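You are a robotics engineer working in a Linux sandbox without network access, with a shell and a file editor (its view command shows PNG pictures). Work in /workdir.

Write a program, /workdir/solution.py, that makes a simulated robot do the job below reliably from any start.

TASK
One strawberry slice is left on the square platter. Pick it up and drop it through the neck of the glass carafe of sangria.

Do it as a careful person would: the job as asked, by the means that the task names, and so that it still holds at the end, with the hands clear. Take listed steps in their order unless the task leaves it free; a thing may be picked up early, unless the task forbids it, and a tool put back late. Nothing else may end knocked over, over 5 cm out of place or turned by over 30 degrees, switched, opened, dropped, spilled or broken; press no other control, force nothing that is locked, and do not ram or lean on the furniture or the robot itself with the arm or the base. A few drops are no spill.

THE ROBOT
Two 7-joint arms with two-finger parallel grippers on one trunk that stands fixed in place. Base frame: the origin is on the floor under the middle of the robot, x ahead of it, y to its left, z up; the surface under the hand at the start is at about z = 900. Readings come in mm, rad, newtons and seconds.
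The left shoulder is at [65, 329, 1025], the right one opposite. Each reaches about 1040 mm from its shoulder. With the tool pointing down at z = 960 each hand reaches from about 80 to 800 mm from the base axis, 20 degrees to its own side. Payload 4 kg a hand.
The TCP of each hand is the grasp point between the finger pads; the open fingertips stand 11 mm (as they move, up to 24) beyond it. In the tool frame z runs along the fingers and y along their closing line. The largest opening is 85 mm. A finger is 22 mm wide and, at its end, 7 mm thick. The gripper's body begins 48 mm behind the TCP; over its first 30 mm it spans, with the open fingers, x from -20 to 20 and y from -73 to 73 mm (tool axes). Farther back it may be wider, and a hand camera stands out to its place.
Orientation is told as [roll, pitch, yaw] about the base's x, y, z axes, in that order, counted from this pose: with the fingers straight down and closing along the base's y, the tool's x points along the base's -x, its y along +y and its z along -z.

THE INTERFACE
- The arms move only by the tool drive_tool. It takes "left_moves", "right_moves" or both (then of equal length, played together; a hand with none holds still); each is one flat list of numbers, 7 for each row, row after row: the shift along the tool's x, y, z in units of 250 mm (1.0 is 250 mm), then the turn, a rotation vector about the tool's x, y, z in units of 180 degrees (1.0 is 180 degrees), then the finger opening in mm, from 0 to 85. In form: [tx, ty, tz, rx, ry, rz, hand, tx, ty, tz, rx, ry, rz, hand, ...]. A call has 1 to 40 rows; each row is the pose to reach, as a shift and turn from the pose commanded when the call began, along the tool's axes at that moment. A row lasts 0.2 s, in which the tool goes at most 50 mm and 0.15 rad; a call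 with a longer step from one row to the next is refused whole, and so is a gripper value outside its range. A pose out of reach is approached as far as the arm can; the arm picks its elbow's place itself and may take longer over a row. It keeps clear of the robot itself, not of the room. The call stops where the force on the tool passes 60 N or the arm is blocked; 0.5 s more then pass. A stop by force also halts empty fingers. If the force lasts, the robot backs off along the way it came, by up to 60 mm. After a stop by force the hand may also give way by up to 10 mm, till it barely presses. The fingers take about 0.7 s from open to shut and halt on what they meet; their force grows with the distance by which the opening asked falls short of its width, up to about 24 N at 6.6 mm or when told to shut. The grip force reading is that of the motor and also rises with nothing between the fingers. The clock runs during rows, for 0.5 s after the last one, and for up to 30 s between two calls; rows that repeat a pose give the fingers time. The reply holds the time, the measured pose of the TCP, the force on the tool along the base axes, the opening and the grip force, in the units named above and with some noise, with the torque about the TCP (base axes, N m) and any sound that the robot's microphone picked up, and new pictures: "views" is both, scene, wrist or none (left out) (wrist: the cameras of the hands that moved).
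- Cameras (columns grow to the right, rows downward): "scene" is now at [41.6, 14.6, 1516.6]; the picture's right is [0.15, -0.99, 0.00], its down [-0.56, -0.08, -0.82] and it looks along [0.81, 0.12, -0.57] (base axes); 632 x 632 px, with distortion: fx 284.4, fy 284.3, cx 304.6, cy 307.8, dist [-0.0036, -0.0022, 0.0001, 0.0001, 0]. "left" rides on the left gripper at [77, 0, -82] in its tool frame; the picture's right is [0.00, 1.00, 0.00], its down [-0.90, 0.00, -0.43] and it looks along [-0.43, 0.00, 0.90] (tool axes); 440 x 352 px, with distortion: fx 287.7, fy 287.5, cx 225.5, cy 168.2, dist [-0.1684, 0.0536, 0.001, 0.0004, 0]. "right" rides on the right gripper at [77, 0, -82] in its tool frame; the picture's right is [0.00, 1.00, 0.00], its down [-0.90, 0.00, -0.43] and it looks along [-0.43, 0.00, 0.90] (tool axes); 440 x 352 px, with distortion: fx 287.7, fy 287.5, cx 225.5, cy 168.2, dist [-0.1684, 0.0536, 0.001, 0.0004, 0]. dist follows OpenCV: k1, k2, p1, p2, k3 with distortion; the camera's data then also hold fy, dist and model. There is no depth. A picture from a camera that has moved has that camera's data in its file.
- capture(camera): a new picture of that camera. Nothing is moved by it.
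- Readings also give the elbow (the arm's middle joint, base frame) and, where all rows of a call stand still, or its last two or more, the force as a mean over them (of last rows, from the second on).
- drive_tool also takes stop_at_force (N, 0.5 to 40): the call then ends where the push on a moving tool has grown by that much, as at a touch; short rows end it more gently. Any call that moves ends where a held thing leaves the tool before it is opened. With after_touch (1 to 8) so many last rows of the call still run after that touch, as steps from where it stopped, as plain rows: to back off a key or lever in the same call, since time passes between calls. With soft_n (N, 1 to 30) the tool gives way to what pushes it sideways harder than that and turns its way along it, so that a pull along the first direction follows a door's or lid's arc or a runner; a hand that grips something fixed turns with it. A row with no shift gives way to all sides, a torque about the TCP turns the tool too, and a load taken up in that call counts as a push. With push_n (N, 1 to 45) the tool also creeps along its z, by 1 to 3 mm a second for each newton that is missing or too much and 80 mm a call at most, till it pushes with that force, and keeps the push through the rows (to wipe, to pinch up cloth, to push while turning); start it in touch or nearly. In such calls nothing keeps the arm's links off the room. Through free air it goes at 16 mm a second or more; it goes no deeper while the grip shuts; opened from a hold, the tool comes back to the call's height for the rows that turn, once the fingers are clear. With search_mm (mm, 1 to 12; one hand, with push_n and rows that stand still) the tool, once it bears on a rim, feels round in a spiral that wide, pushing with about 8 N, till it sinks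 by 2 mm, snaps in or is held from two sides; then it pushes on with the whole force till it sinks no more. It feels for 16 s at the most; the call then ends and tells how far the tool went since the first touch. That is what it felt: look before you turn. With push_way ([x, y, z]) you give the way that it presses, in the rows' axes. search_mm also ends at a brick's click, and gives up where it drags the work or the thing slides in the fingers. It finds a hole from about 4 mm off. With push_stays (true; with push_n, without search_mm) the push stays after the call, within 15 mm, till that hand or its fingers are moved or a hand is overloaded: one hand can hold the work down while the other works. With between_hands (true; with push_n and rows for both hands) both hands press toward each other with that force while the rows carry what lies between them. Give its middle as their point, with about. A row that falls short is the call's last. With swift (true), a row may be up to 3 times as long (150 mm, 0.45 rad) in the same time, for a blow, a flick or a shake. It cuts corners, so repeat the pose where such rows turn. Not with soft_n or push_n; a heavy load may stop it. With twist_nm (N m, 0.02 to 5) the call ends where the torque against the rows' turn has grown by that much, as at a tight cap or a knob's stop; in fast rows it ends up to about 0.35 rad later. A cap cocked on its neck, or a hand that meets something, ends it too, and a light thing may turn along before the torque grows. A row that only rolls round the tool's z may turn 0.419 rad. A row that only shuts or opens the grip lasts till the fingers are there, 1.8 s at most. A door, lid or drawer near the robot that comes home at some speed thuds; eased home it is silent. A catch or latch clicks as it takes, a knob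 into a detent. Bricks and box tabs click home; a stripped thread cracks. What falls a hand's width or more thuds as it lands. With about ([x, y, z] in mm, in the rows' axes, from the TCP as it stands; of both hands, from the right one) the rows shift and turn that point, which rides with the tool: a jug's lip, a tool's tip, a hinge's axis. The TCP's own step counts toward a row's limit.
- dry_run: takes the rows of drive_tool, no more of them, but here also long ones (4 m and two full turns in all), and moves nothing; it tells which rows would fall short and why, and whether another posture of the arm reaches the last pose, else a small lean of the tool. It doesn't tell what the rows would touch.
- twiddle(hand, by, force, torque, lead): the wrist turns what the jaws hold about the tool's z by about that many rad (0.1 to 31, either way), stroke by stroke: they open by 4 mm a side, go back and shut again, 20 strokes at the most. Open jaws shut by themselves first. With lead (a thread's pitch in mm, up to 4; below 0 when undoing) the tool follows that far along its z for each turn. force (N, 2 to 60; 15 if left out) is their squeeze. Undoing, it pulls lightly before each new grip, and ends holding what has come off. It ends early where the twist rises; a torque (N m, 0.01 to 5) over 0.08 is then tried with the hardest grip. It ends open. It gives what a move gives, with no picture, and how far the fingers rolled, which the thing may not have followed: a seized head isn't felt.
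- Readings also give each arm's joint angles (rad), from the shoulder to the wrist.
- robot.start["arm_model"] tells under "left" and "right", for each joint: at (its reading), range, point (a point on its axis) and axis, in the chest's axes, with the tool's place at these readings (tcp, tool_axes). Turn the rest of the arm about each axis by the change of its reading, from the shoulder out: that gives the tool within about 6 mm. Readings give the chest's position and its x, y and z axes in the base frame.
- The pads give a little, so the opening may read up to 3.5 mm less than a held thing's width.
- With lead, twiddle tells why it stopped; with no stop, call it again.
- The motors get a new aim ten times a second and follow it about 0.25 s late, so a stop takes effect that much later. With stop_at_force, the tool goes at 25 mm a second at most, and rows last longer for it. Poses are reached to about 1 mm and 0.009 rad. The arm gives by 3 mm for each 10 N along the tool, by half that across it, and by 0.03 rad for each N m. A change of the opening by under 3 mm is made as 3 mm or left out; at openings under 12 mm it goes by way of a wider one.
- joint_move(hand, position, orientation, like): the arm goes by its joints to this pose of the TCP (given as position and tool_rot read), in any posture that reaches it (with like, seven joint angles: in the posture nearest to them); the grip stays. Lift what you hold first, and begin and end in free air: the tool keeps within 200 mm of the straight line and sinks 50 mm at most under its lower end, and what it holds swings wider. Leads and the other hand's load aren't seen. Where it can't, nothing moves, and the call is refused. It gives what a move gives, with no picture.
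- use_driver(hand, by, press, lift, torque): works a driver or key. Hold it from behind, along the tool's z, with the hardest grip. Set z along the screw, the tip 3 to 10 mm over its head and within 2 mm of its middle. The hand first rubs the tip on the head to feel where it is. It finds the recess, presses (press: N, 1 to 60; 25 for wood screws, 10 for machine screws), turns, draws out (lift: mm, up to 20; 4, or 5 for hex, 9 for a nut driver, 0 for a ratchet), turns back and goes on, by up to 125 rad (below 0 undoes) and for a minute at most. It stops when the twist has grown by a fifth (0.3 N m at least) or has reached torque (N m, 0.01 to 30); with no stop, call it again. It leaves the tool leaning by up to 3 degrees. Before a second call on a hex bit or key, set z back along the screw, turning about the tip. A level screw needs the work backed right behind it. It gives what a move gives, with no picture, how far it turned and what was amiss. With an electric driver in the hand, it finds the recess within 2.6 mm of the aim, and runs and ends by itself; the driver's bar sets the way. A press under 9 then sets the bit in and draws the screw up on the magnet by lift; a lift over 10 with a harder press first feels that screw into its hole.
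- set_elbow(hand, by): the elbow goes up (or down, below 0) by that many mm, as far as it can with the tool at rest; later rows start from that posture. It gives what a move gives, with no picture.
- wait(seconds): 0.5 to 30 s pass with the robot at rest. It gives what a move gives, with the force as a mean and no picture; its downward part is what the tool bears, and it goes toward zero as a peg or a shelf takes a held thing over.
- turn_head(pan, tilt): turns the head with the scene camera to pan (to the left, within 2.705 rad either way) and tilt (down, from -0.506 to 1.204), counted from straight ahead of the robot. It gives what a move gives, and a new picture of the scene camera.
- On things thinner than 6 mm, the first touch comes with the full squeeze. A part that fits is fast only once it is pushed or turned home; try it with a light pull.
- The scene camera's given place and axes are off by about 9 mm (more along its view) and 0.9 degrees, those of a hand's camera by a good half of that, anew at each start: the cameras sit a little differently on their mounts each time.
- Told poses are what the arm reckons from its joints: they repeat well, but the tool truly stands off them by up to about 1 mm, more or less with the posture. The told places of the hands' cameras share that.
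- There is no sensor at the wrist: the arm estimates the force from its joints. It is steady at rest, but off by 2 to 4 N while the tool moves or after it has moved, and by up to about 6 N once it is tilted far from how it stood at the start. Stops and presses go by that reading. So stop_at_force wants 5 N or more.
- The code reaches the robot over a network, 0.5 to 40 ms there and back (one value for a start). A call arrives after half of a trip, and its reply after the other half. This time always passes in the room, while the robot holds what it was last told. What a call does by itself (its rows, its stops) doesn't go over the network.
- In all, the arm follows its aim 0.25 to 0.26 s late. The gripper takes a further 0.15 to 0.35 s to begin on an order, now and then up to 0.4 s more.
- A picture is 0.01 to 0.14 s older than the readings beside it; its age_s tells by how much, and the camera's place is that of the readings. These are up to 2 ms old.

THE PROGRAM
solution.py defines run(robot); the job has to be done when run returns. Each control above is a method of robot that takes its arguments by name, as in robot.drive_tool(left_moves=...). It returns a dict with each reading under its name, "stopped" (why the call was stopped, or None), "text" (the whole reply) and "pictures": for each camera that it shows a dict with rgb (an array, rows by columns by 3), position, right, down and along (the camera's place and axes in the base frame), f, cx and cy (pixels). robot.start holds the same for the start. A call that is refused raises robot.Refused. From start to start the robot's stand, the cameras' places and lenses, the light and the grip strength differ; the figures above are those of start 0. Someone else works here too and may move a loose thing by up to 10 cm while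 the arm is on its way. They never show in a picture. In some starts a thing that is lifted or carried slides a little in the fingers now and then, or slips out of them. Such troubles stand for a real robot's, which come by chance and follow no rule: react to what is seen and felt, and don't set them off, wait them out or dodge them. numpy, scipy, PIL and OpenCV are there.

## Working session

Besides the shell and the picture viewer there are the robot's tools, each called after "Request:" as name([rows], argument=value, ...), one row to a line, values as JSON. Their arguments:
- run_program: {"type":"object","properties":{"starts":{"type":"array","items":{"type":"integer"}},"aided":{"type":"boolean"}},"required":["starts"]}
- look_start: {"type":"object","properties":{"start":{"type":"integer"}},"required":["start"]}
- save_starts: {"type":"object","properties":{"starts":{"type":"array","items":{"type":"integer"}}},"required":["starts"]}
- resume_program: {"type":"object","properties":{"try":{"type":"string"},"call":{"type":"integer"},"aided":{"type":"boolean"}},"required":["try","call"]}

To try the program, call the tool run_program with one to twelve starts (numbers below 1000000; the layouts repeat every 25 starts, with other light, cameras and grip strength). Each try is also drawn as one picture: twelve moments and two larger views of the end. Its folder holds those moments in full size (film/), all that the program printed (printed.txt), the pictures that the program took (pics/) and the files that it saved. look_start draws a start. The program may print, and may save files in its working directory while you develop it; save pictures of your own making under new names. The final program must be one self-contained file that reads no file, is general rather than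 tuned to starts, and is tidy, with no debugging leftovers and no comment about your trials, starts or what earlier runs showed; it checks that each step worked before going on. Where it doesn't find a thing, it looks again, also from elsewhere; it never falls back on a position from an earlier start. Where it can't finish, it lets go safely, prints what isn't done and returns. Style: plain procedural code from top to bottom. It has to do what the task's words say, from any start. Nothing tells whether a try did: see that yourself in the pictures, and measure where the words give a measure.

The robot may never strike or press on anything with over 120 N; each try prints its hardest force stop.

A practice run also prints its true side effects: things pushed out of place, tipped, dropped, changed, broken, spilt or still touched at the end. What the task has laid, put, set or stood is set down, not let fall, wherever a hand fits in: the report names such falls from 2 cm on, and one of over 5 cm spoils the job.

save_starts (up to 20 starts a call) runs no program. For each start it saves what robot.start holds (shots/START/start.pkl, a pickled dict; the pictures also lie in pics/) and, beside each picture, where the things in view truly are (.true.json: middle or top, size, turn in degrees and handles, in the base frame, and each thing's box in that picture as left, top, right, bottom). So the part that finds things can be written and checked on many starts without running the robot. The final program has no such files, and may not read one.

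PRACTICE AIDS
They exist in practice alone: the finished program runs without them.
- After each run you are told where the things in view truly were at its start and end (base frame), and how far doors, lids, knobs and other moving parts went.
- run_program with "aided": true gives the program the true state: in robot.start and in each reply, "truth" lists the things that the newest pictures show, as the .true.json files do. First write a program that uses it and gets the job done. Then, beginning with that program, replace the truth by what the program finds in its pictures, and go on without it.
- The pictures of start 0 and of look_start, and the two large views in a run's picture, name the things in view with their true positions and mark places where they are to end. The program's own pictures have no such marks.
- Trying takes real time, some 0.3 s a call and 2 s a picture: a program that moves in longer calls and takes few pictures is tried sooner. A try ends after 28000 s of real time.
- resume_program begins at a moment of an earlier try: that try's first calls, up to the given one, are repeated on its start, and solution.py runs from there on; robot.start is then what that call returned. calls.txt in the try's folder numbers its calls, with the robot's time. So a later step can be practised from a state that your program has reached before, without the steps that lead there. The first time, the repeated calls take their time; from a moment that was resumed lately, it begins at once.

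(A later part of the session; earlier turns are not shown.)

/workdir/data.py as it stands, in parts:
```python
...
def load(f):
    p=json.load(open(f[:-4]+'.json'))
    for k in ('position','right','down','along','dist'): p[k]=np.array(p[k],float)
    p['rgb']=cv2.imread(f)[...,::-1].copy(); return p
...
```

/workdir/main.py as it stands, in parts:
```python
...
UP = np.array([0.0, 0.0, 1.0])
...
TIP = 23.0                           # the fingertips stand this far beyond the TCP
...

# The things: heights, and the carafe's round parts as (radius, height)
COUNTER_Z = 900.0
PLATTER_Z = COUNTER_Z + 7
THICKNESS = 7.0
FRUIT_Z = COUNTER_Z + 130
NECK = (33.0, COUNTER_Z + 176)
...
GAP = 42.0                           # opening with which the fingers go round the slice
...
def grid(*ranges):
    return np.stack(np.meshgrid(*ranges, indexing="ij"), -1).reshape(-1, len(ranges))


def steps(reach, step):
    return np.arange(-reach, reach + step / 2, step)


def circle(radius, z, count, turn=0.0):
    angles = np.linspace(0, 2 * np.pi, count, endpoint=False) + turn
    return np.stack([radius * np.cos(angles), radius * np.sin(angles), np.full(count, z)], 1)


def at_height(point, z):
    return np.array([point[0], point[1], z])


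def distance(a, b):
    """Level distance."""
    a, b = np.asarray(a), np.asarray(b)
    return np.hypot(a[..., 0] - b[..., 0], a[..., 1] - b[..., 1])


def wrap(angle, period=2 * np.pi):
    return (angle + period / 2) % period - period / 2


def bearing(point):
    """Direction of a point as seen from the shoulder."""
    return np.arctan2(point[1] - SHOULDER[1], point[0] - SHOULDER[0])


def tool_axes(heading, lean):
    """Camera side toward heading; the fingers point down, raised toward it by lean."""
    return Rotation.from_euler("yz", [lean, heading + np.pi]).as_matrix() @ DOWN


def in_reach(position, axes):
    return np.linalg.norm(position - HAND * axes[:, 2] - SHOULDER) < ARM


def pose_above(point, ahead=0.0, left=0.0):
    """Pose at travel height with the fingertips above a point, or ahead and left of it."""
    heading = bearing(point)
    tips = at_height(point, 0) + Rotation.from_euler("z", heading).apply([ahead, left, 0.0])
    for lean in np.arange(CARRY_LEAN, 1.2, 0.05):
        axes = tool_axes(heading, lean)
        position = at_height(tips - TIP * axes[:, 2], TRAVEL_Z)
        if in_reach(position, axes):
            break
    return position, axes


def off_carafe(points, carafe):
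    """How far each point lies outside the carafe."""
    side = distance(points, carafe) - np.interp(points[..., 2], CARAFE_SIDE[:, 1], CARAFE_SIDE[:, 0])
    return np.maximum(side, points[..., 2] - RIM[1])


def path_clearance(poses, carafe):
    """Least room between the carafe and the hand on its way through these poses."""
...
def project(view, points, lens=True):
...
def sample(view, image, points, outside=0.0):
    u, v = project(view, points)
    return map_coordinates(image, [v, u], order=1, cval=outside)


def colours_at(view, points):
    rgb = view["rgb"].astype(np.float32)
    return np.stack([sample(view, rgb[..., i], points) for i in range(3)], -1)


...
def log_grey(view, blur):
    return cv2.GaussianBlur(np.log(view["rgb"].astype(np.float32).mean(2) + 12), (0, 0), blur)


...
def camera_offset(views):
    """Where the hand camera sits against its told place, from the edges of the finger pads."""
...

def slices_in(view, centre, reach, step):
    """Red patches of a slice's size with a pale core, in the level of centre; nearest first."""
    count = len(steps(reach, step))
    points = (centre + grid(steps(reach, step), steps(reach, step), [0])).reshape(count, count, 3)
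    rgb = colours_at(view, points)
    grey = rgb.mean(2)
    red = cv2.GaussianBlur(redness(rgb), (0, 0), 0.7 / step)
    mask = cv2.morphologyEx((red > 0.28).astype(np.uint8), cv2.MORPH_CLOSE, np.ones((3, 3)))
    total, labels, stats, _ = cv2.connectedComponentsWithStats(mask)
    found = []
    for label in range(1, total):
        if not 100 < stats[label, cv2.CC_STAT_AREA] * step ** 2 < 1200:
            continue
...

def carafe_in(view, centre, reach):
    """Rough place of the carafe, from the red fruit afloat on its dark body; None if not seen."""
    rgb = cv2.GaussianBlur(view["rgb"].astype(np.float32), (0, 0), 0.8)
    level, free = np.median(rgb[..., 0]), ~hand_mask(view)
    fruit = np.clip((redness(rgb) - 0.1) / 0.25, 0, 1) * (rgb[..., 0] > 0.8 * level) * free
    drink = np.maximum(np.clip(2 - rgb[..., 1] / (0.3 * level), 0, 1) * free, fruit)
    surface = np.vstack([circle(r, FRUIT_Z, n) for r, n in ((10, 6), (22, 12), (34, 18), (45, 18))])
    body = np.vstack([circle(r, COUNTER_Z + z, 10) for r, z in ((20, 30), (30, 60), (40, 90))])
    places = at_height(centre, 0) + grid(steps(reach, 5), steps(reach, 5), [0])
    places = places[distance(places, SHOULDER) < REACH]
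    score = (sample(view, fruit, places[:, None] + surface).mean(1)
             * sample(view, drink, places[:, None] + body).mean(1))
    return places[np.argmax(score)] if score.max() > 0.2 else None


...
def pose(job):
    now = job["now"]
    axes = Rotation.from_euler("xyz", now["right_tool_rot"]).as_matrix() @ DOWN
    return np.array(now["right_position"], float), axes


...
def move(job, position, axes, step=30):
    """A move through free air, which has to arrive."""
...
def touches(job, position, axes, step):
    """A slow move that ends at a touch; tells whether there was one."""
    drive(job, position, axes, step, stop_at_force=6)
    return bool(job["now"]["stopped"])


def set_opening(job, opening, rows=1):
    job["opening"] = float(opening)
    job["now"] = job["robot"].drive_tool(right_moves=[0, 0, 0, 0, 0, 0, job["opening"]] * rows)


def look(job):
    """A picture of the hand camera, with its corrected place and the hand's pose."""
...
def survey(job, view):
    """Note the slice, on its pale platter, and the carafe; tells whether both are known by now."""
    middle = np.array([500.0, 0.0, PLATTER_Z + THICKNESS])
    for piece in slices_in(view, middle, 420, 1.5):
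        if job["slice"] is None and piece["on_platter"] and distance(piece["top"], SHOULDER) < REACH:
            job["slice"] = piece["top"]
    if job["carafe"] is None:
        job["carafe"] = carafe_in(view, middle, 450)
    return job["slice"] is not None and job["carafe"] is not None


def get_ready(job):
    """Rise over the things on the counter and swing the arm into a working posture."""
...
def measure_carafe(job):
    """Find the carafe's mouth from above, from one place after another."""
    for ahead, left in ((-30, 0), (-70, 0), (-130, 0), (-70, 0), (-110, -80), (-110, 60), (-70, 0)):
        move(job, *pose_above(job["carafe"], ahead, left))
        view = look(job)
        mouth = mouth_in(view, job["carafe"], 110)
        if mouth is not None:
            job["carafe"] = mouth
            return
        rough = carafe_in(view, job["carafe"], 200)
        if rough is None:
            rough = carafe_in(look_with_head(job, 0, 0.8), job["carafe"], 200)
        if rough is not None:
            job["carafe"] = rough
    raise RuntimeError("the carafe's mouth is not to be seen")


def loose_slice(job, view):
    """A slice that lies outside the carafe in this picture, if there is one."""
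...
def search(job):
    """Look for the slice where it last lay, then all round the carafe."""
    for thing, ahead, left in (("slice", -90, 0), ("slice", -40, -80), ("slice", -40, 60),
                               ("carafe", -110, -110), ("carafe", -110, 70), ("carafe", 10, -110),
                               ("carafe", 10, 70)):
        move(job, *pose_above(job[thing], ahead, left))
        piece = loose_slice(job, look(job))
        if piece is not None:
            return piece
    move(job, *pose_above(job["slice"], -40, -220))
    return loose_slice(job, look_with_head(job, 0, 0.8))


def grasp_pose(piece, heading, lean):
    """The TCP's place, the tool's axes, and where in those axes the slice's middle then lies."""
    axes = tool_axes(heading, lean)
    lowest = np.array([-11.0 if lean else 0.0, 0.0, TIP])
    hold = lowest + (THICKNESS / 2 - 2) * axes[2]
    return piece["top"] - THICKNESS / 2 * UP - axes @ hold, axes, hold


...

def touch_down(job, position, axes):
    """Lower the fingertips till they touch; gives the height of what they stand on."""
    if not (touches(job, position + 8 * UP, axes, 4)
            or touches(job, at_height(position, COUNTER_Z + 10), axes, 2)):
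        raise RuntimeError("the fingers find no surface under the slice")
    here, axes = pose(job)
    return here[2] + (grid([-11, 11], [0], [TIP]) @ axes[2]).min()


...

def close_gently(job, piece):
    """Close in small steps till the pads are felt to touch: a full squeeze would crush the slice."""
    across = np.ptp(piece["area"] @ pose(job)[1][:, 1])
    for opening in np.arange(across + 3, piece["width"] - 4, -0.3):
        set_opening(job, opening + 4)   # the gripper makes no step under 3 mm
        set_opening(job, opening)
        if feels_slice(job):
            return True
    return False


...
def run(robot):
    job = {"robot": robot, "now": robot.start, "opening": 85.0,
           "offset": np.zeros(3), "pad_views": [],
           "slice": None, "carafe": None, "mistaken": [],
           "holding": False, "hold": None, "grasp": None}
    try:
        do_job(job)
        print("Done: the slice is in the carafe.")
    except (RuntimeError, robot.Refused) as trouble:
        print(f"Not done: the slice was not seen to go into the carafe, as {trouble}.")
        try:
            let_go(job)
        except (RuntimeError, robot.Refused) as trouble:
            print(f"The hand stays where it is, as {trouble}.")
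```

Request:
run_program(starts=[1013,2514,7315,10016,20417,55518,90019,123420,250021,500022,777723,999924])

```text
start 1013: the program ran to its end; ended at 118 s after 102 calls; force stops 0; side effects: none; picture: runs/022_start1013/film.png
truly, at the start (base frame, mm): strawberry slice middle [420.0, -52.0, 911.0], turned -90.0 degrees; sangria carafe middle [660.0, -50.0, 1009.0], turned -90.0 degrees; red wine bottle middle [604.0, 270.0, 1049.0], turned -102.0 degrees; brandy cap middle [725.0, -324.0, 1126.0], turned -137.0 degrees; square platter middle [420.0, -50.0, 914.0], turned -90.0 degrees; wooden spoon middle [552.0, 550.0, 908.0], turned 92.0 degrees; brandy bottle middle [725.0, -324.0, 1017.0], turned -137.0 degrees; apple wedge middle [700.0, 510.0, 911.0], turned 0.0 degrees; orange slice middle [664.0, 567.0, 909.0], turned 75.0 degrees; garnish dish middle [700.0, 550.0, 916.0], turned -90.0 degrees
truly, at the end (base frame, mm): strawberry slice middle [696.0, -32.0, 1026.0], turned -143.0 degrees; sangria carafe middle [660.0, -50.0, 1009.0], turned -90.0 degrees; strawberry slice middle [665.0, -56.0, 1036.0], turned 118.0 degrees; orange slice middle [659.0, -40.0, 1029.0], turned -52.0 degrees; red wine bottle middle [604.0, 270.0, 1049.0], turned -102.0 degrees; brandy cap middle [725.0, -324.0, 1126.0], turned -137.0 degrees; square platter middle [420.0, -50.0, 914.0], turned -90.0 degrees; brandy bottle middle [725.0, -324.0, 1017.0], turned -137.0 degrees; wooden spoon middle [552.0, 550.0, 908.0], turned 92.0 degrees; apple wedge middle [700.0, 510.0, 911.0], turned 0.0 degrees; orange slice middle [664.0, 567.0, 909.0], turned 75.0 degrees; garnish dish middle [700.0, 550.0, 916.0], turned -90.0 degrees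; serving drawer middle [476.0, 15.0, 761.0], slid to 0.0 (shut 0.0, open 400.0)
truly, parts that move: serving drawer slides from 0 (shut) to 400 (open) mm: 0 at the start, 0 to 0 on the way, 0 at the end
Done: the slice is in the carafe.

start 2514: the program ran to its end; ended at 132 s after 107 calls; force stops 0; side effects: none; picture: runs/022_start2514/film.png
truly, at the start (base frame, mm): strawberry slice middle [420.0, -2.0, 911.0], turned -90.0 degrees; sangria carafe middle [660.0, 0.0, 1009.0], turned -90.0 degrees; red wine bottle middle [604.0, 320.0, 1049.0], turned -102.0 degrees; brandy cap middle [725.0, -274.0, 1126.0], turned -137.0 degrees; brandy bottle middle [725.0, -274.0, 1017.0], turned -137.0 degrees; wooden spoon middle [552.0, 600.0, 908.0], turned 92.0 degrees; square platter middle [420.0, 0.0, 914.0], turned -90.0 degrees
truly, at the end (base frame, mm): strawberry slice middle [665.0, 8.0, 1050.0], turned -151.0 degrees; sangria carafe middle [660.0, 0.0, 1009.0], turned -90.0 degrees; strawberry slice middle [656.0, 3.0, 1043.0], turned 26.0 degrees; strawberry slice middle [665.0, -7.0, 1036.0], turned 118.0 degrees; orange slice middle [658.0, 10.0, 1029.0], turned -52.0 degrees; apple wedge middle [693.0, 12.0, 1012.0], turned 46.0 degrees; red wine bottle middle [604.0, 320.0, 1049.0], turned -102.0 degrees; brandy cap middle [725.0, -274.0, 1126.0], turned -137.0 degrees; square platter middle [420.0, 0.0, 914.0], turned -90.0 degrees; brandy bottle middle [725.0, -274.0, 1017.0], turned -137.0 degrees; wooden spoon middle [552.0, 600.0, 908.0], turned 92.0 degrees
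truly, parts that move: serving drawer slides from 0 (shut) to 400 (open) mm: 0 at the start, 0 to 0 on the way, 0 at the end
Done: the slice is in the carafe.

start 7315: the program ran to its end; ended at 114 s after 102 calls; force stops 0; side effects: none; picture: runs/022_start7315/film.png
truly, at the start (base frame, mm): strawberry slice middle [420.0, 48.0, 911.0], turned -90.0 degrees; sangria carafe middle [660.0, 50.0, 1009.0], turned -90.0 degrees; red wine bottle middle [604.0, 370.0, 1049.0], turned -102.0 degrees; square platter middle [420.0, 50.0, 914.0], turned -90.0 degrees; brandy cap middle [725.0, -224.0, 1126.0], turned -137.0 degrees; brandy bottle middle [725.0, -224.0, 1017.0], turned -137.0 degrees; wooden spoon middle [552.0, 650.0, 908.0], turned 92.0 degrees; serving drawer middle [476.0, 115.0, 761.0], slid to 0.0 (shut 0.0, open 400.0)
truly, at the end (base frame, mm): strawberry slice middle [663.0, 56.0, 1050.0], turned -147.0 degrees; sangria carafe middle [660.0, 50.0, 1009.0], turned -90.0 degrees; strawberry slice middle [657.0, 52.0, 1043.0], turned 27.0 degrees; strawberry slice middle [665.0, 43.0, 1036.0], turned 117.0 degrees; orange slice middle [658.0, 60.0, 1029.0], turned -52.0 degrees; strawberry slice middle [662.0, 85.0, 1021.0], turned -87.0 degrees; apple wedge middle [693.0, 62.0, 1012.0], turned 46.0 degrees; red wine bottle middle [604.0, 370.0, 1049.0], turned -102.0 degrees; brandy cap middle [725.0, -224.0, 1126.0], turned -137.0 degrees; square platter middle [420.0, 50.0, 914.0], turned -90.0 degrees; brandy bottle middle [725.0, -224.0, 1017.0], turned -137.0 degrees; wooden spoon middle [552.0, 650.0, 908.0], turned 92.0 degrees; serving drawer middle [476.0, 115.0, 761.0], slid to 0.0 (shut 0.0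, open 400.0)
truly, parts that move: serving drawer slides from 0 (shut) to 400 (open) mm: 0 at the start, 0 to 0 on the way, 0 at the end
Done: the slice is in the carafe.

start 10016: the program ran to its end; ended at 126 s after 102 calls; force stops 0; side effects: none; picture: runs/022_start10016/film.png
truly, at the start (base frame, mm): strawberry slice middle [420.0, -52.0, 911.0], turned -90.0 degrees; sangria carafe middle [660.0, -50.0, 1009.0], turned -90.0 degrees; red wine bottle middle [604.0, 270.0, 1049.0], turned -102.0 degrees; brandy cap middle [725.0, -324.0, 1126.0], turned -137.0 degrees; square platter middle [420.0, -50.0, 914.0], turned -90.0 degrees; wooden spoon middle [552.0, 550.0, 908.0], turned 92.0 degrees; brandy bottle middle [725.0, -324.0, 1017.0], turned -137.0 degrees; apple wedge middle [700.0, 510.0, 911.0], turned 0.0 degrees; orange slice middle [664.0, 567.0, 909.0], turned 75.0 degrees; garnish dish middle [700.0, 550.0, 916.0], turned -90.0 degrees
truly, at the end (base frame, mm): strawberry slice middle [692.0, -21.0, 1022.0], turned 145.0 degrees; sangria carafe middle [660.0, -50.0, 1009.0], turned -90.0 degrees; strawberry slice middle [665.0, -57.0, 1036.0], turned 117.0 degrees; orange slice middle [659.0, -40.0, 1029.0], turned -52.0 degrees; red wine bottle middle [604.0, 270.0, 1049.0], turned -102.0 degrees; brandy cap middle [725.0, -324.0, 1126.0], turned -137.0 degrees; square platter middle [420.0, -50.0, 914.0], turned -90.0 degrees; brandy bottle middle [725.0, -324.0, 1017.0], turned -137.0 degrees; wooden spoon middle [552.0, 550.0, 908.0], turned 92.0 degrees; apple wedge middle [700.0, 510.0, 911.0], turned 0.0 degrees; orange slice middle [664.0, 567.0, 909.0], turned 75.0 degrees; garnish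 dish middle [700.0, 550.0, 916.0], turned -90.0 degrees; serving drawer middle [476.0, 15.0, 761.0], slid to 0.0 (shut 0.0, open 400.0)
truly, parts that move: serving drawer slides from 0 (shut) to 400 (open) mm: 0 at the start, 0 to 0 on the way, 0 at the end
Done: the slice is in the carafe.

start 20417: the program ran to its end; ended at 127 s after 102 calls; force stops 0; side effects: none; picture: runs/022_start20417/film.png
truly, at the start (base frame, mm): strawberry slice middle [420.0, -2.0, 911.0], turned -90.0 degrees; sangria carafe middle [660.0, 0.0, 1009.0], turned -90.0 degrees; red wine bottle middle [604.0, 320.0, 1049.0], turned -102.0 degrees; brandy cap middle [725.0, -274.0, 1126.0], turned -137.0 degrees; brandy bottle middle [725.0, -274.0, 1017.0], turned -137.0 degrees; wooden spoon middle [552.0, 600.0, 908.0], turned 92.0 degrees; square platter middle [420.0, 0.0, 914.0], turned -90.0 degrees
truly, at the end (base frame, mm): strawberry slice middle [665.0, 4.0, 1050.0], turned -149.0 degrees; sangria carafe middle [660.0, 0.0, 1009.0], turned -90.0 degrees; strawberry slice middle [657.0, 2.0, 1043.0], turned 28.0 degrees; strawberry slice middle [665.0, -7.0, 1036.0], turned 117.0 degrees; orange slice middle [658.0, 10.0, 1029.0], turned -52.0 degrees; strawberry slice middle [662.0, 35.0, 1021.0], turned -87.0 degrees; red wine bottle middle [604.0, 320.0, 1049.0], turned -102.0 degrees; brandy cap middle [725.0, -274.0, 1126.0], turned -137.0 degrees; square platter middle [420.0, 0.0, 914.0], turned -90.0 degrees; brandy bottle middle [725.0, -274.0, 1017.0], turned -137.0 degrees; wooden spoon middle [552.0, 600.0, 908.0], turned 92.0 degrees
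truly, parts that move: serving drawer slides from 0 (shut) to 400 (open) mm: 0 at the start, 0 to 0 on the way, 0 at the end
Done: the slice is in the carafe.

start 55518: the program ran to its end; ended at 130 s after 107 calls; force stops 0; side effects: none; picture: runs/022_start55518/film.png
truly, at the start (base frame, mm): strawberry slice middle [420.0, -52.0, 911.0], turned -90.0 degrees; sangria carafe middle [660.0, -50.0, 1009.0], turned -90.0 degrees; red wine bottle middle [604.0, 270.0, 1049.0], turned -102.0 degrees; brandy cap middle [725.0, -324.0, 1126.0], turned -137.0 degrees; square platter middle [420.0, -50.0, 914.0], turned -90.0 degrees; wooden spoon middle [552.0, 550.0, 908.0], turned 92.0 degrees; brandy bottle middle [725.0, -324.0, 1017.0], turned -137.0 degrees; apple wedge middle [700.0, 510.0, 911.0], turned 0.0 degrees; orange slice middle [664.0, 567.0, 909.0], turned 75.0 degrees; garnish dish middle [700.0, 550.0, 916.0], turned -90.0 degrees
truly, at the end (base frame, mm): strawberry slice middle [664.0, -46.0, 1050.0], turned -155.0 degrees; sangria carafe middle [660.0, -50.0, 1009.0], turned -90.0 degrees; strawberry slice middle [656.0, -47.0, 1043.0], turned 28.0 degrees; strawberry slice middle [665.0, -56.0, 1036.0], turned 118.0 degrees; orange slice middle [658.0, -40.0, 1028.0], turned -52.0 degrees; red wine bottle middle [604.0, 270.0, 1049.0], turned -102.0 degrees; brandy cap middle [725.0, -324.0, 1126.0], turned -137.0 degrees; square platter middle [420.0, -50.0, 914.0], turned -90.0 degrees; brandy bottle middle [725.0, -324.0, 1017.0], turned -137.0 degrees; wooden spoon middle [552.0, 550.0, 908.0], turned 92.0 degrees; apple wedge middle [700.0, 510.0, 911.0], turned 0.0 degrees; orange slice middle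 [664.0, 567.0, 909.0], turned 75.0 degrees; garnish dish middle [700.0, 550.0, 916.0], turned -90.0 degrees; serving drawer middle [476.0, 15.0, 761.0], slid to 0.0 (shut 0.0, open 400.0)
truly, parts that move: serving drawer slides from 0 (shut) to 400 (open) mm: 0 at the start, 0 to 0 on the way, 0 at the end
Done: the slice is in the carafe.

start 90019: the program ran to its end; ended at 133 s after 115 calls; force stops 0; side effects: none; picture: runs/022_start90019/film.png
truly, at the start (base frame, mm): strawberry slice middle [420.0, -2.0, 911.0], turned -90.0 degrees; sangria carafe middle [660.0, 0.0, 1009.0], turned -90.0 degrees; red wine bottle middle [604.0, 320.0, 1049.0], turned -102.0 degrees; brandy cap middle [725.0, -274.0, 1126.0], turned -137.0 degrees; brandy bottle middle [725.0, -274.0, 1017.0], turned -137.0 degrees; wooden spoon middle [552.0, 600.0, 908.0], turned 92.0 degrees; square platter middle [420.0, 0.0, 914.0], turned -90.0 degrees
truly, at the end (base frame, mm): strawberry slice middle [662.0, 2.0, 1050.0], turned -152.0 degrees; sangria carafe middle [660.0, 0.0, 1009.0], turned -90.0 degrees; strawberry slice middle [656.0, 1.0, 1043.0], turned 28.0 degrees; strawberry slice middle [665.0, -7.0, 1036.0], turned 117.0 degrees; orange slice middle [659.0, 10.0, 1029.0], turned -52.0 degrees; strawberry slice middle [662.0, 35.0, 1021.0], turned -87.0 degrees; red wine bottle middle [604.0, 320.0, 1049.0], turned -102.0 degrees; brandy cap middle [725.0, -274.0, 1126.0], turned -137.0 degrees; square platter middle [420.0, 0.0, 914.0], turned -90.0 degrees; brandy bottle middle [725.0, -274.0, 1017.0], turned -137.0 degrees; wooden spoon middle [552.0, 600.0, 908.0], turned 92.0 degrees
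truly, parts that move: serving drawer slides from 0 (shut) to 400 (open) mm: 0 at the start, 0 to 0 on the way, 0 at the end
Done: the slice is in the carafe.

start 123420: the program ran to its end; ended at 126 s after 102 calls; force stops 0; side effects: none; picture: runs/022_start123420/film.png
truly, at the start (base frame, mm): strawberry slice middle [420.0, -52.0, 911.0], turned -90.0 degrees; sangria carafe middle [660.0, -50.0, 1009.0], turned -90.0 degrees; red wine bottle middle [604.0, 270.0, 1049.0], turned -102.0 degrees; brandy cap middle [725.0, -324.0, 1126.0], turned -137.0 degrees; square platter middle [420.0, -50.0, 914.0], turned -90.0 degrees; wooden spoon middle [552.0, 550.0, 908.0], turned 92.0 degrees; brandy bottle middle [725.0, -324.0, 1017.0], turned -137.0 degrees; apple wedge middle [700.0, 510.0, 911.0], turned 0.0 degrees; garnish dish middle [700.0, 550.0, 916.0], turned -90.0 degrees
truly, at the end (base frame, mm): strawberry slice middle [692.0, -27.0, 1026.0], turned -118.0 degrees; sangria carafe middle [660.0, -50.0, 1009.0], turned -90.0 degrees; strawberry slice middle [656.0, -48.0, 1043.0], turned 27.0 degrees; strawberry slice middle [665.0, -57.0, 1036.0], turned 118.0 degrees; orange slice middle [659.0, -40.0, 1029.0], turned -52.0 degrees; red wine bottle middle [604.0, 270.0, 1049.0], turned -102.0 degrees; brandy cap middle [725.0, -324.0, 1126.0], turned -137.0 degrees; square platter middle [420.0, -50.0, 914.0], turned -90.0 degrees; brandy bottle middle [725.0, -324.0, 1017.0], turned -137.0 degrees; wooden spoon middle [552.0, 550.0, 908.0], turned 92.0 degrees; apple wedge middle [700.0, 510.0, 911.0], turned 0.0 degrees; orange slice middle [664.0, 567.0, 909.0], turned 75.0 degrees; garnish dish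 middle [700.0, 550.0, 916.0], turned -90.0 degrees; serving drawer middle [476.0, 15.0, 761.0], slid to 0.0 (shut 0.0, open 400.0)
truly, parts that move: serving drawer slides from 0 (shut) to 400 (open) mm: 0 at the start, 0 to 0 on the way, 0 at the end
Done: the slice is in the carafe.

start 250021: the program ran to its end; ended at 122 s after 107 calls; force stops 0; side effects: none; picture: runs/022_start250021/film.png
truly, at the start (base frame, mm): strawberry slice middle [420.0, -2.0, 911.0], turned -90.0 degrees; sangria carafe middle [660.0, 0.0, 1009.0], turned -90.0 degrees; red wine bottle middle [604.0, 320.0, 1049.0], turned -102.0 degrees; brandy cap middle [725.0, -274.0, 1126.0], turned -137.0 degrees; brandy bottle middle [725.0, -274.0, 1017.0], turned -137.0 degrees; wooden spoon middle [552.0, 600.0, 908.0], turned 92.0 degrees; square platter middle [420.0, 0.0, 914.0], turned -90.0 degrees
truly, at the end (base frame, mm): strawberry slice middle [686.0, 30.0, 1025.0], turned -168.0 degrees; sangria carafe middle [660.0, 0.0, 1009.0], turned -90.0 degrees; strawberry slice middle [665.0, -6.0, 1036.0], turned 118.0 degrees; orange slice middle [658.0, 10.0, 1029.0], turned -52.0 degrees; red wine bottle middle [604.0, 320.0, 1049.0], turned -102.0 degrees; brandy cap middle [725.0, -274.0, 1126.0], turned -137.0 degrees; square platter middle [420.0, 0.0, 914.0], turned -90.0 degrees; brandy bottle middle [725.0, -274.0, 1017.0], turned -137.0 degrees; wooden spoon middle [552.0, 600.0, 908.0], turned 92.0 degrees
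truly, parts that move: serving drawer slides from 0 (shut) to 400 (open) mm: 0 at the start, 0 to 0 on the way, 0 at the end
Done: the slice is in the carafe.

start 500022: the program ran to its end; ended at 126 s after 102 calls; force stops 0; side effects: none; picture: runs/022_start500022/film.png
truly, at the start (base frame, mm): strawberry slice middle [420.0, -52.0, 911.0], turned -90.0 degrees; sangria carafe middle [660.0, -50.0, 1009.0], turned -90.0 degrees; red wine bottle middle [604.0, 270.0, 1049.0], turned -102.0 degrees; brandy cap middle [725.0, -324.0, 1126.0], turned -137.0 degrees; square platter middle [420.0, -50.0, 914.0], turned -90.0 degrees; wooden spoon middle [552.0, 550.0, 908.0], turned 92.0 degrees; brandy bottle middle [725.0, -324.0, 1017.0], turned -137.0 degrees; apple wedge middle [700.0, 510.0, 911.0], turned 0.0 degrees; orange slice middle [664.0, 567.0, 909.0], turned 75.0 degrees; garnish dish middle [700.0, 550.0, 916.0], turned -90.0 degrees
truly, at the end (base frame, mm): strawberry slice middle [684.0, -14.0, 1026.0], turned 163.0 degrees; sangria carafe middle [660.0, -50.0, 1009.0], turned -90.0 degrees; strawberry slice middle [665.0, -57.0, 1036.0], turned 118.0 degrees; orange slice middle [658.0, -40.0, 1029.0], turned -52.0 degrees; red wine bottle middle [604.0, 270.0, 1049.0], turned -102.0 degrees; brandy cap middle [725.0, -324.0, 1126.0], turned -137.0 degrees; square platter middle [420.0, -50.0, 914.0], turned -90.0 degrees; brandy bottle middle [725.0, -324.0, 1017.0], turned -137.0 degrees; wooden spoon middle [552.0, 550.0, 908.0], turned 92.0 degrees; apple wedge middle [700.0, 510.0, 911.0], turned 0.0 degrees; orange slice middle [664.0, 567.0, 909.0], turned 75.0 degrees; garnish dish middle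 [700.0, 550.0, 916.0], turned -90.0 degrees; serving drawer middle [476.0, 15.0, 761.0], slid to 0.0 (shut 0.0, open 400.0)
truly, parts that move: serving drawer slides from 0 (shut) to 400 (open) mm: 0 at the start, 0 to 0 on the way, 0 at the end
Done: the slice is in the carafe.

start 777723: the program ran to its end; ended at 120 s after 102 calls; force stops 0; side effects: none; picture: runs/022_start777723/film.png
truly, at the start (base frame, mm): strawberry slice middle [420.0, -2.0, 911.0], turned -90.0 degrees; sangria carafe middle [660.0, 0.0, 1009.0], turned -90.0 degrees; red wine bottle middle [604.0, 320.0, 1049.0], turned -102.0 degrees; brandy cap middle [725.0, -274.0, 1126.0], turned -137.0 degrees; brandy bottle middle [725.0, -274.0, 1017.0], turned -137.0 degrees; wooden spoon middle [552.0, 600.0, 908.0], turned 92.0 degrees; square platter middle [420.0, 0.0, 914.0], turned -90.0 degrees
truly, at the end (base frame, mm): strawberry slice middle [665.0, 3.0, 1050.0], turned -149.0 degrees; sangria carafe middle [660.0, 0.0, 1009.0], turned -90.0 degrees; strawberry slice middle [656.0, 2.0, 1043.0], turned 30.0 degrees; strawberry slice middle [665.0, -7.0, 1036.0], turned 117.0 degrees; orange slice middle [658.0, 10.0, 1029.0], turned -52.0 degrees; strawberry slice middle [662.0, 34.0, 1021.0], turned -87.0 degrees; red wine bottle middle [604.0, 320.0, 1049.0], turned -102.0 degrees; brandy cap middle [725.0, -274.0, 1126.0], turned -137.0 degrees; square platter middle [420.0, 0.0, 914.0], turned -90.0 degrees; brandy bottle middle [725.0, -274.0, 1017.0], turned -137.0 degrees; wooden spoon middle [552.0, 600.0, 908.0], turned 92.0 degrees
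truly, parts that move: serving drawer slides from 0 (shut) to 400 (open) mm: 0 at the start, 0 to 0 on the way, 0 at the end
Done: the slice is in the carafe.

start 999924: the program ran to its end; ended at 123 s after 97 calls; force stops 0; side effects: none; picture: runs/022_start999924/film.png
truly, at the start (base frame, mm): strawberry slice middle [420.0, -2.0, 911.0], turned -90.0 degrees; sangria carafe middle [660.0, 0.0, 1009.0], turned -90.0 degrees; red wine bottle middle [604.0, 320.0, 1049.0], turned -102.0 degrees; brandy cap middle [725.0, -274.0, 1126.0], turned -137.0 degrees; brandy bottle middle [725.0, -274.0, 1017.0], turned -137.0 degrees; wooden spoon middle [552.0, 600.0, 908.0], turned 92.0 degrees; square platter middle [420.0, 0.0, 914.0], turned -90.0 degrees
truly, at the end (base frame, mm): strawberry slice middle [685.0, 30.0, 1024.0], turned -148.0 degrees; sangria carafe middle [660.0, 0.0, 1009.0], turned -90.0 degrees; strawberry slice middle [665.0, -7.0, 1036.0], turned 117.0 degrees; orange slice middle [659.0, 10.0, 1029.0], turned -52.0 degrees; red wine bottle middle [604.0, 320.0, 1049.0], turned -102.0 degrees; brandy cap middle [725.0, -274.0, 1126.0], turned -137.0 degrees; square platter middle [420.0, 0.0, 914.0], turned -90.0 degrees; brandy bottle middle [725.0, -274.0, 1017.0], turned -137.0 degrees; wooden spoon middle [552.0, 600.0, 908.0], turned 92.0 degrees
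truly, parts that move: serving drawer slides from 0 (shut) to 400 (open) mm: 0 at the start, 0 to 0 on the way, 0 at the end
Done: the slice is in the carafe.
```

```bash
cd /workdir && cat data.py | head -30; ls runs/021_start43/pics | head -14 | tr '\n' ' '; cat runs/021_start43/pics/008_right.json 2>/dev/null | head -c 600; ls runs/021_start43/pics/*right.png | sed -n '2p;14,16p'
```

```text
import json,glob,cv2,numpy as np
from base import *
def load(f):
    p=json.load(open(f[:-4]+'.json'))
    for k in ('position','right','down','along','dist'): p[k]=np.array(p[k],float)
    p['rgb']=cv2.imread(f)[...,::-1].copy(); return p
def run_views(d):
    L=[x for x in json.load(open(d+'/log.json')) if x['cam']]
    P=[load(f) for f in sorted(glob.glob(d+'/pics/*_right.png'))[1:]]
    out={}
    for x,p in zip(L,P):
        assert np.allclose(x['cam'],p['position'])
        x['pic']=p; x['R']=Rot.from_euler('xyz',x['rot']).as_matrix()@DOWN; x['p']=np.array(x['p']); out[x['tag']]=x
    return out
def true(x,name): return np.array([t[1] for t in x['truth'] if t[0]==name][0])
000_left.json 000_left.png 000_right.json 000_right.png 000_scene.json 000_scene.png 001_scene.json 001_scene.png 008_right.json 008_right.png 013_right.json 013_right.png 014_right.json 014_right.png {"position": [328.1, -121.0, 1300.3], "right": [0.621, -0.7838, -0.0091], "down": [-0.7699, -0.6077, -0.1946], "along": [0.147, 0.1279, -0.9808], "f": 287.7, "cx": 225.5, "cy": 168.2, "fy": 287.5, "dist": [-0.1684, 0.0536, 0.001, 0.0004, 0], "model": "radial", "age_s": 0.105}runs/021_start43/pics/008_right.png
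runs/021_start43/pics/122_right.png
runs/021_start43/pics/126_right.png
runs/021_start43/pics/128_right.png
```

```bash
cd /workdir && cat > rect.py <<'EOF'
from data import load
import main as M, numpy as np, cv2
out=[]
for f,c in (('runs/021_start43/pics/122_right.png',(420,-50)),('runs/021_start44/pics/008_right.png',(420,0))):
    v=load(f); n=len(M.steps(170,.7))
    P=(np.array([*c,917.])+M.grid(M.steps(170,.7),M.steps(170,.7),[0])).reshape(n,n,3)
    im=M.colours_at(v,P).astype(np.uint8)[::-1,::-1].copy()
    for h in (90,110,130): k=int(h/.7); cv2.rectangle(im,(n//2-k,n//2-k),(n//2+k,n//2+k),(0,255,255),1)
    out.append(im)
cv2.imwrite('rect.png',np.hstack(out)[...,::-1])
EOF
python3 rect.py
```

```text
(no output)
```

View /workdir/rect.png

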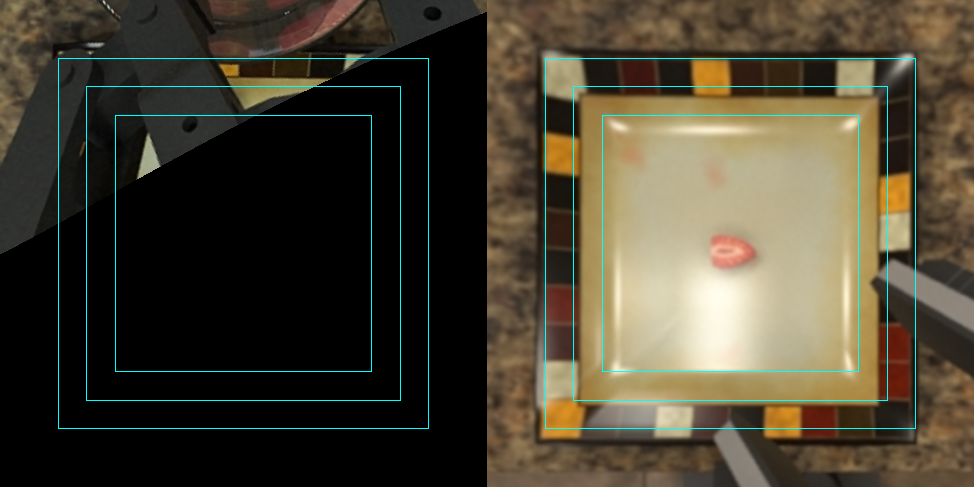

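```bash
cd /workdir && (cat main.py; cat <<'EOF'


def run(robot):
    job = {"robot": robot, "now": robot.start, "opening": 85.0, "offset": np.zeros(3), "pad_views": []}
    c = np.array([t for t in robot.start["truth"] if t["name"] == "square platter"][0]["centre"], float)
    get_ready(job); set_opening(job, 0, rows=5)
    for way, half, head in (((0, -1, 0), 7, 0), ((-1, 0, 0), 7, np.pi / 2), ((1, 0, 0), 7, np.pi / 2)):
        axes = tool_axes(head, 0); out = []
        move(job, at_height(c, 1000), axes)
        for r in (60, 75, 82, 89, 96, 104, 112, 120, 127):
            if way[0] > 0 and r > 100: break
            p = c + (r - half) * np.array(way)
            move(job, at_height(p, 957), axes)
            touches(job, at_height(p, 915), axes, 2)
            h = pose(job)[0]; out.append((round(float((h - c) @ way + half), 1), round(h[2] - TIP, 1)))
            move(job, at_height(h, 957), axes)
        print(way, out)
EOF
) > solution.py
```

```text
(no output)
```

Request:
run_program(starts=[2], aided=true)

```text
start 2: the program ran to its end; ended at 127 s after 77 calls; force stops 0; side effects: none; picture: runs/023_start2/film.png
truly, at the start (base frame, mm): strawberry slice middle [420.0, -2.0, 911.0], turned -90.0 degrees; sangria carafe middle [660.0, 0.0, 1009.0], turned -90.0 degrees; red wine bottle middle [604.0, 320.0, 1049.0], turned -102.0 degrees; brandy cap middle [725.0, -274.0, 1126.0], turned -137.0 degrees; brandy bottle middle [725.0, -274.0, 1017.0], turned -137.0 degrees; wooden spoon middle [552.0, 600.0, 908.0], turned 92.0 degrees; square platter middle [420.0, 0.0, 914.0], turned -90.0 degrees
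truly, at the end (base frame, mm): strawberry slice middle [420.0, -2.0, 911.0], turned -90.0 degrees; sangria carafe middle [660.0, 0.0, 1009.0], turned -90.0 degrees; square platter middle [420.0, 0.0, 914.0], turned -90.0 degrees; serving drawer middle [476.0, 65.0, 761.0], slid to 0.0 (shut 0.0, open 400.0); red wine bottle middle [604.0, 320.0, 1049.0], turned -102.0 degrees; brandy bottle middle [725.0, -274.0, 1017.0], turned -137.0 degrees; brandy cap middle [725.0, -274.0, 1126.0], turned -137.0 degrees; wooden spoon middle [552.0, 600.0, 908.0], turned 92.0 degrees; corkscrew middle [777.0, 344.0, 907.0], turned -96.0 degrees
truly, parts that move: serving drawer slides from 0 (shut) to 400 (open) mm: 0 at the start, 0 to 0 on the way, 0 at the end; corkscrew worm turns from 0 (shut) to 90 (open) degrees: -0 at the start, -0 to -0 on the way, -0 at the end
(0, -1, 0) [(59.5, np.float64(908.2)), (75.2, np.float64(907.9)), (82.4, np.float64(908.1)), (88.7, np.float64(908.9)), (95.7, np.float64(912.2)), (103.6, np.float64(915.6)), (112.5, np.float64(919.5)), (119.4, np.float64(922.3)), (127.6, np.float64(925.8))]
(-1, 0, 0) [(60.1, np.float64(908.4)), (74.9, np.float64(908.2)), (81.9, np.float64(908.1)), (89.2, np.float64(908.1)), (95.7, np.float64(910.2)), (103.6, np.float64(913.6)), (111.2, np.float64(916.7)), (119.9, np.float64(920.3)), (126.8, np.float64(923.3))]
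(1, 0, 0) [(59.9, np.float64(908.5)), (74.7, np.float64(908.4)), (82.0, np.float64(908.3)), (89.2, np.float64(908.3)), (95.1, np.float64(910.9))]
```

```bash
cd /workdir && cp main.py main_v2.py && python3 - <<'EOF'
s=open('main.py').read()
def rep(a,b):
    global s
    assert s.count(a)==1,(s.count(a),a)
    s=s.replace(a,b)
rep('''# The things: heights, and the carafe's round parts as (radius, height)
COUNTER_Z = 900.0
PLATTER_Z = COUNTER_Z + 7
THICKNESS = 7.0
''','''# The things; the shapes of platter and carafe are given as (distance from the middle, height)
COUNTER_Z = 900.0
THICKNESS = 7.0                      # of the slice
PLATTER_Z = COUNTER_Z + 7
PALE_EDGE = (106.0, PLATTER_Z + 7)   # where the platter's tiled border begins
PLATTER_SIDE = np.array([(89, PLATTER_Z), (133, PLATTER_Z + 19), (135, COUNTER_Z)])
''')
rep('''def at_height(point, z):''','''def turned(points, angle):
    return Rotation.from_euler("z", angle).apply(points)


def square(half, z, turn):
    side = grid([half], steps(80, 20), [z])
    return np.vstack([turned(side, turn + quarter * np.pi / 2) for quarter in range(4)])


def at_height(point, z):''')
rep('''Rotation.from_euler("z", heading).apply([ahead, left, 0.0])''','''turned([ahead, left, 0.0], heading)''')
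rep('''def off_carafe(points, carafe):''','''def ground(points, platter):
    """Height of the platter, or of the counter beside it, under each point."""
    middle, turn = platter
    return np.interp(np.abs(turned(points - middle, -turn)[..., :2]).max(-1), *PLATTER_SIDE.T)


def slope(point, platter):
    """The ground's rise along x, y and z under a thing that lies at this point."""
    return (ground(point + 8 * np.eye(3), platter) - ground(point - 8 * np.eye(3), platter)) / 16


def off_carafe(points, carafe):''')
rep('''def slices_in(view, centre, reach, step):
    """Red patches of a slice's size with a pale core, in the level of centre; nearest first."""
    count = len(steps(reach, step))
    points = (centre + grid(steps(reach, step), steps(reach, step), [0])).reshape(count, count, 3)
''','''def slices_in(view, centre, reach, step, rise=(0, 0, 0)):
    """Red patches of a slice's size with a pale core, in a plane through centre; nearest first."""
    count = len(steps(reach, step))
    points = grid(steps(reach, step), steps(reach, step), [0]).reshape(count, count, 3)
    points = centre + points + (points @ rise)[..., None] * UP
''')
rep('''def carafe_in(view, centre, reach):''','''def platter_in(view, centre):
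    """Middle and turn of the platter, from the edge of its pale part; None if that doesn't stand out."""
    grey = log_grey(view, 1.0)
    middle, turn = at_height(centre, 0), 0.0
    for reach, step, turns, gap in ((132, 6, steps(0.8, 0.1), 9), (6, 1, steps(0.08, 0.02), 4)):
        places = middle + grid(steps(reach, step), steps(reach, step), [0])
        turns = turn + turns
        inner, outer = (
            np.array([sample(view, grey, places[:, None] + square(PALE_EDGE[0] + out, PALE_EDGE[1], t), np.nan)
                      for t in turns]) for out in (-gap, gap))
        score = np.nan_to_num(np.clip(2 * (inner - outer), -1, 1)).mean(2)
        best_turn, best_place = np.unravel_index(np.argmax(score), score.shape)
        middle, turn = places[best_place], turns[best_turn]
    SC.append(score.max())
    return (middle, turn) if score.max() > 0.5 else None


def carafe_in(view, centre, reach):''')
rep('''            job["slice"] = piece["top"]
    if job["carafe"] is None:''','''            job["slice"], job["platter"] = piece["top"], (piece["top"], 0.0)
    if job["carafe"] is None:''')
rep('''        piece = loose_slice(job, look(job))
        if piece is not None:
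            return piece
    move''','''        view = look(job)
        job["platter"] = platter_in(view, job["platter"][0]) or job["platter"]
        piece = loose_slice(job, view)
        if piece is not None:
            return piece
    move''')
a=s.index('def grasp_pose('); b=s.index('def close_gently(')
s=s[:a]+'''def grasp_place(piece, axes, hold):
    """The TCP's place when the slice's middle lies at hold, in the tool's axes."""
    return piece["top"] - THICKNESS / 2 * UP - axes @ hold


def plan_grasp(job, piece):
    """The tool's axes and the hold for a grasp.

    Best is a grasp across the slice, square to the ground, with both fingertips down on it.
    The arm's reach, the carafe and the platter's border may call for another.
    """
    top, platter = piece["top"], job["platter"]
    fingertips = grid([-11, 11], [-GAP / 2 - 7, GAP / 2 + 7], [TIP])
    choices = []
    for heading in piece["heading"] + np.arange(48) * np.pi / 24:
        twist = abs(wrap(heading - bearing(top)))
        askew = abs(wrap(heading - piece["heading"], np.pi))
        uphill = np.arctan(slope(top, platter) @ turned([1, 0, 0], heading))
        for lean in (0, 0.5, 0.8):
            axes = tool_axes(heading, uphill + lean)
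            foot = np.array([-11.0 if lean else 0.0, 0.0, TIP])
            tips = (fingertips - foot) @ axes.T
            held_up = max(ground(top + tips, platter) - ground(top, platter) - tips[:, 2])
            if twist < 1.7 and abs(uphill + lean) < 0.95:
                cost = askew + lean + 0.1 * twist + held_up ** 2 / 8
                choices.append((cost, axes, foot + (THICKNESS / 2 - 2) * axes[2]))
    for _, axes, hold in sorted(choices, key=lambda choice: choice[0]):
        position = grasp_place(piece, axes, hold)
        path = [pose_above(top), (position - 70 * axes[:, 2], axes), (position, axes)]
        if all(in_reach(*stop) for stop in path) and path_clearance(path, job["carafe"]) > 10:
            return axes, hold
    raise RuntimeError("the slice lies too far off, or too close to the carafe, to be picked up")


def look_closely(job, piece, calibrate=False):
    """See the slice again from near by; None if it isn't where it was."""
    view = look(job)
    if calibrate and len(job["pad_views"]) < 4:
        job["pad_views"].append(view)
        job["offset"] = camera_offset(job["pad_views"])
        view = look(job)
    for seen in slices_in(view, piece["top"], 55, 0.5, slope(piece["top"], job["platter"])):
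        if seen["pale"] > 0.15 and seen["width"] > 16:
            return seen
    return None


def touch_down(job, position, axes):
    """Lower the fingertips till they touch, and lift them just clear again."""
    if not (touches(job, position + 8 * UP, axes, 4)
            or touches(job, at_height(position, COUNTER_Z + 10), axes, 2)):
        raise RuntimeError("the fingers find no surface under the slice")
    move(job, pose(job)[0] + 2.3 * UP, axes)


def straddle(job, piece):
    """Bring the open fingers down on both sides of the slice; None if it isn't there."""
    move(job, *pose_above(piece["top"]))
    for back in (70, 35):
        piece["top"] = at_height(piece["top"], ground(piece["top"], job["platter"]) + THICKNESS)
        axes, hold = plan_grasp(job, piece)
        move(job, grasp_place(piece, axes, hold) - back * axes[:, 2], axes)
        piece = look_closely(job, piece, calibrate=True)
        if piece is None:
            return None
    axes, hold = plan_grasp(job, piece)
    job["hold"] = hold
    for _ in range(3):
        position = grasp_place(piece, axes, hold)
        move(job, position - 25 * axes[:, 2], axes)
        touch_down(job, position, axes)
        here = pose(job)[0]
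        piece["top"] = at_height(piece["top"], (here + axes @ hold)[2] + THICKNESS / 2)
        piece = look_closely(job, piece)
        if piece is None:
            return None
        along, across, _ = axes.T @ (grasp_place(piece, axes, hold) - here)
        if abs(along) < 3.5 and abs(across) < 2.5:
            return piece
        move(job, here - 25 * axes[:, 2], axes)
    return None


'''+s[b:]
rep('''        touch_down(job, position, axes)
        move(job, pose(job)[0] + 2 * UP, axes)
''','''        touch_down(job, position, axes)
''')
rep('''"slice": None, "carafe": None,''','''"slice": None, "platter": None, "carafe": None,''')
open('main.py','w').write(s.replace("    SC.append(score.max())\n",""))
open('maint.py','w').write(s+'\nSC=[]\n')
EOF
cat > tplat.py <<'EOF'
from data import load
import maint as M, numpy as np, glob, json, time, re
from multiprocessing import Pool
def one(f):
    v=load(f)
    if v['position'][2]<1280: return None
    d=f.split('/pics')[0]
    T=open(d+'/trace.txt').read(); y=round(eval(re.findall(r"mouth_in.*-> (\[.*\])",T)[0])[1]/50)*50 if re.findall(r"mouth_in.*-> (\[.*\])",T) else -50
    rng=np.random.default_rng(1); t=time.time()
    r=M.platter_in(v,np.array([420+rng.uniform(-100,100),y+rng.uniform(-100,100),0]))
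    return M.SC[-1], (None if r is None else (M.distance(r[0],(420,y)),M.wrap(r[1],np.pi/2))), f, time.time()-t
F=[f for d in glob.glob('runs/02[012]_*') for f in sorted(glob.glob(d+'/pics/*_right.png'))[1:]]
R=[r for r in Pool(6).map(one,F) if r]
ok=[r for r in R if r[1]]
print(len(R),len(ok),'err pct',np.percentile([r[1][0] for r in ok],[50,90,100]).round(1),'turn',np.abs([r[1][1] for r in ok]).max(),'time',np.mean([r[3] for r in R]))
print(np.histogram([r[0] for r in R],np.arange(0,1.01,.1))[0])
print([(round(r[0],2),np.round(r[1],2).tolist(),r[2][5:]) for r in ok if r[1][0]>9][:8])
first=[r for r in R if re.search(r'/00\d_right',r[2])]; print('first views',len(first),sorted(round(r[0],2) for r in first))
EOF
python3 tplat.py
```

```text
240 136 err pct [ 5.5 10.2 83.6] turn 0.23999999999999955 time 0.4273013601700465
[ 0  0 21 53 30 50 66 19  1  0]
[(np.float32(0.6), [10.35, 0.02], '022_start90019/pics/137_right.png'), (np.float32(0.56), [13.56, 0.02], '020_start42/pics/008_right.png'), (np.float32(0.63), [10.4, -0.02], '020_start42/pics/108_right.png'), (np.float32(0.52), [83.56, 0.24], '020_start42/pics/110_right.png'), (np.float32(0.53), [11.13, 0.02], '022_start2514/pics/008_right.png'), (np.float32(0.56), [17.26, 0.02], '021_start51/pics/122_right.png'), (np.float32(0.64), [9.56, 0.02], '020_start37/pics/008_right.png'), (np.float32(0.68), [10.97, -0.02], '020_start37/pics/114_right.png')]
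first views 33 [np.float32(0.44), np.float32(0.48), np.float32(0.49), np.float32(0.53), np.float32(0.54), np.float32(0.56), np.float32(0.57), np.float32(0.59), np.float32(0.59), np.float32(0.6), np.float32(0.62), np.float32(0.62), np.float32(0.63), np.float32(0.64), np.float32(0.64), np.float32(0.65), np.float32(0.66), np.float32(0.67), np.float32(0.67), np.float32(0.68), np.float32(0.68), np.float32(0.68), np.float32(0.68), np.float32(0.69), np.float32(0.7), np.float32(0.7), np.float32(0.7), np.float32(0.7), np.float32(0.71), np.float32(0.72), np.float32(0.72), np.float32(0.72), np.float32(0.74)]
```

```bash
cd /workdir && python3 - <<'EOF'
s=open('maint.py').read()
a='''        score = np.nan_to_num(np.clip(2 * (inner - outer), -1, 1)).mean(2)
'''
b='''        score = (np.clip(2 * (inner - outer), 0, 1) * (inner > pale)).mean(2)
'''
assert a in s
s=s.replace(a,b)
s=s.replace('''    middle, turn = at_height(centre, 0), 0.0
''','''    pale = np.median(grey) + 0.4
    middle, turn = at_height(centre, 0), 0.0
''').replace("square(PALE_EDGE[0] + out, PALE_EDGE[1], t), np.nan)","square(PALE_EDGE[0] + out, PALE_EDGE[1], t))").replace("steps(0.08, 0.02), 4)","steps(0.08, 0.02), 5)")
open('maint.py','w').write(s)
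open('main.py','w').write(s.replace("    SC.append(score.max())\n","").replace('\nSC=[]\n',''))
EOF
sed -i 's/sorted(round(r\[0\],2) for r in first)/np.sort([r[0] for r in first]).astype(float).round(2)[::3]/; s/round(r\[0\],2),np/round(float(r[0]),2),np/; s/r\[1\]\[0\]>9/r[1][0]>12/' tplat.py; python3 tplat.py
```

```text
240 74 err pct [ 6.1 10.4 24.5] turn 0.039999999999999813 time 0.394677875439326
[ 0 45 57 39 25 40 24  8  2  0]
[(0.53, [24.48, 0.02], '021_start43/pics/452_right.png'), (0.53, [24.48, 0.02], '021_start43/pics/620_right.png'), (0.53, [23.5, 0.02], '021_start43/pics/794_right.png'), (0.59, [13.34, -0.0], '021_start48/pics/013_right.png')]
first views 33 [0.45 0.49 0.5  0.51 0.56 0.61 0.63 0.68 0.69 0.71 0.75]
```

```bash
cd /workdir && cat > t2.py <<'EOF'
from data import load
import maint as M, numpy as np, cv2
out=[]
for f in ('021_start43/pics/452_right.png','021_start48/pics/013_right.png','022_start2514/pics/008_right.png'):
    v=load('runs/'+f); r=M.platter_in(v,np.array([420,0,0.])); print(M.SC[-1],r)
    im=v['rgb'].copy()
    if r:
        for u,w in zip(*M.project(v,r[0]+M.square(106,914,r[1]))): cv2.circle(im,(int(u),int(w)),2,(0,255,255),-1)
    out.append(im)
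cv2.imwrite('rect.png',np.hstack(out)[...,::-1])
EOF
python3 t2.py
```

```text
0.53142047 (array([424., -26.,   0.]), np.float64(0.019999999999999796))
0.56065935 (array([416.,   0.,   0.]), np.float64(-2.0816681711721685e-16))
0.4631789 None
```

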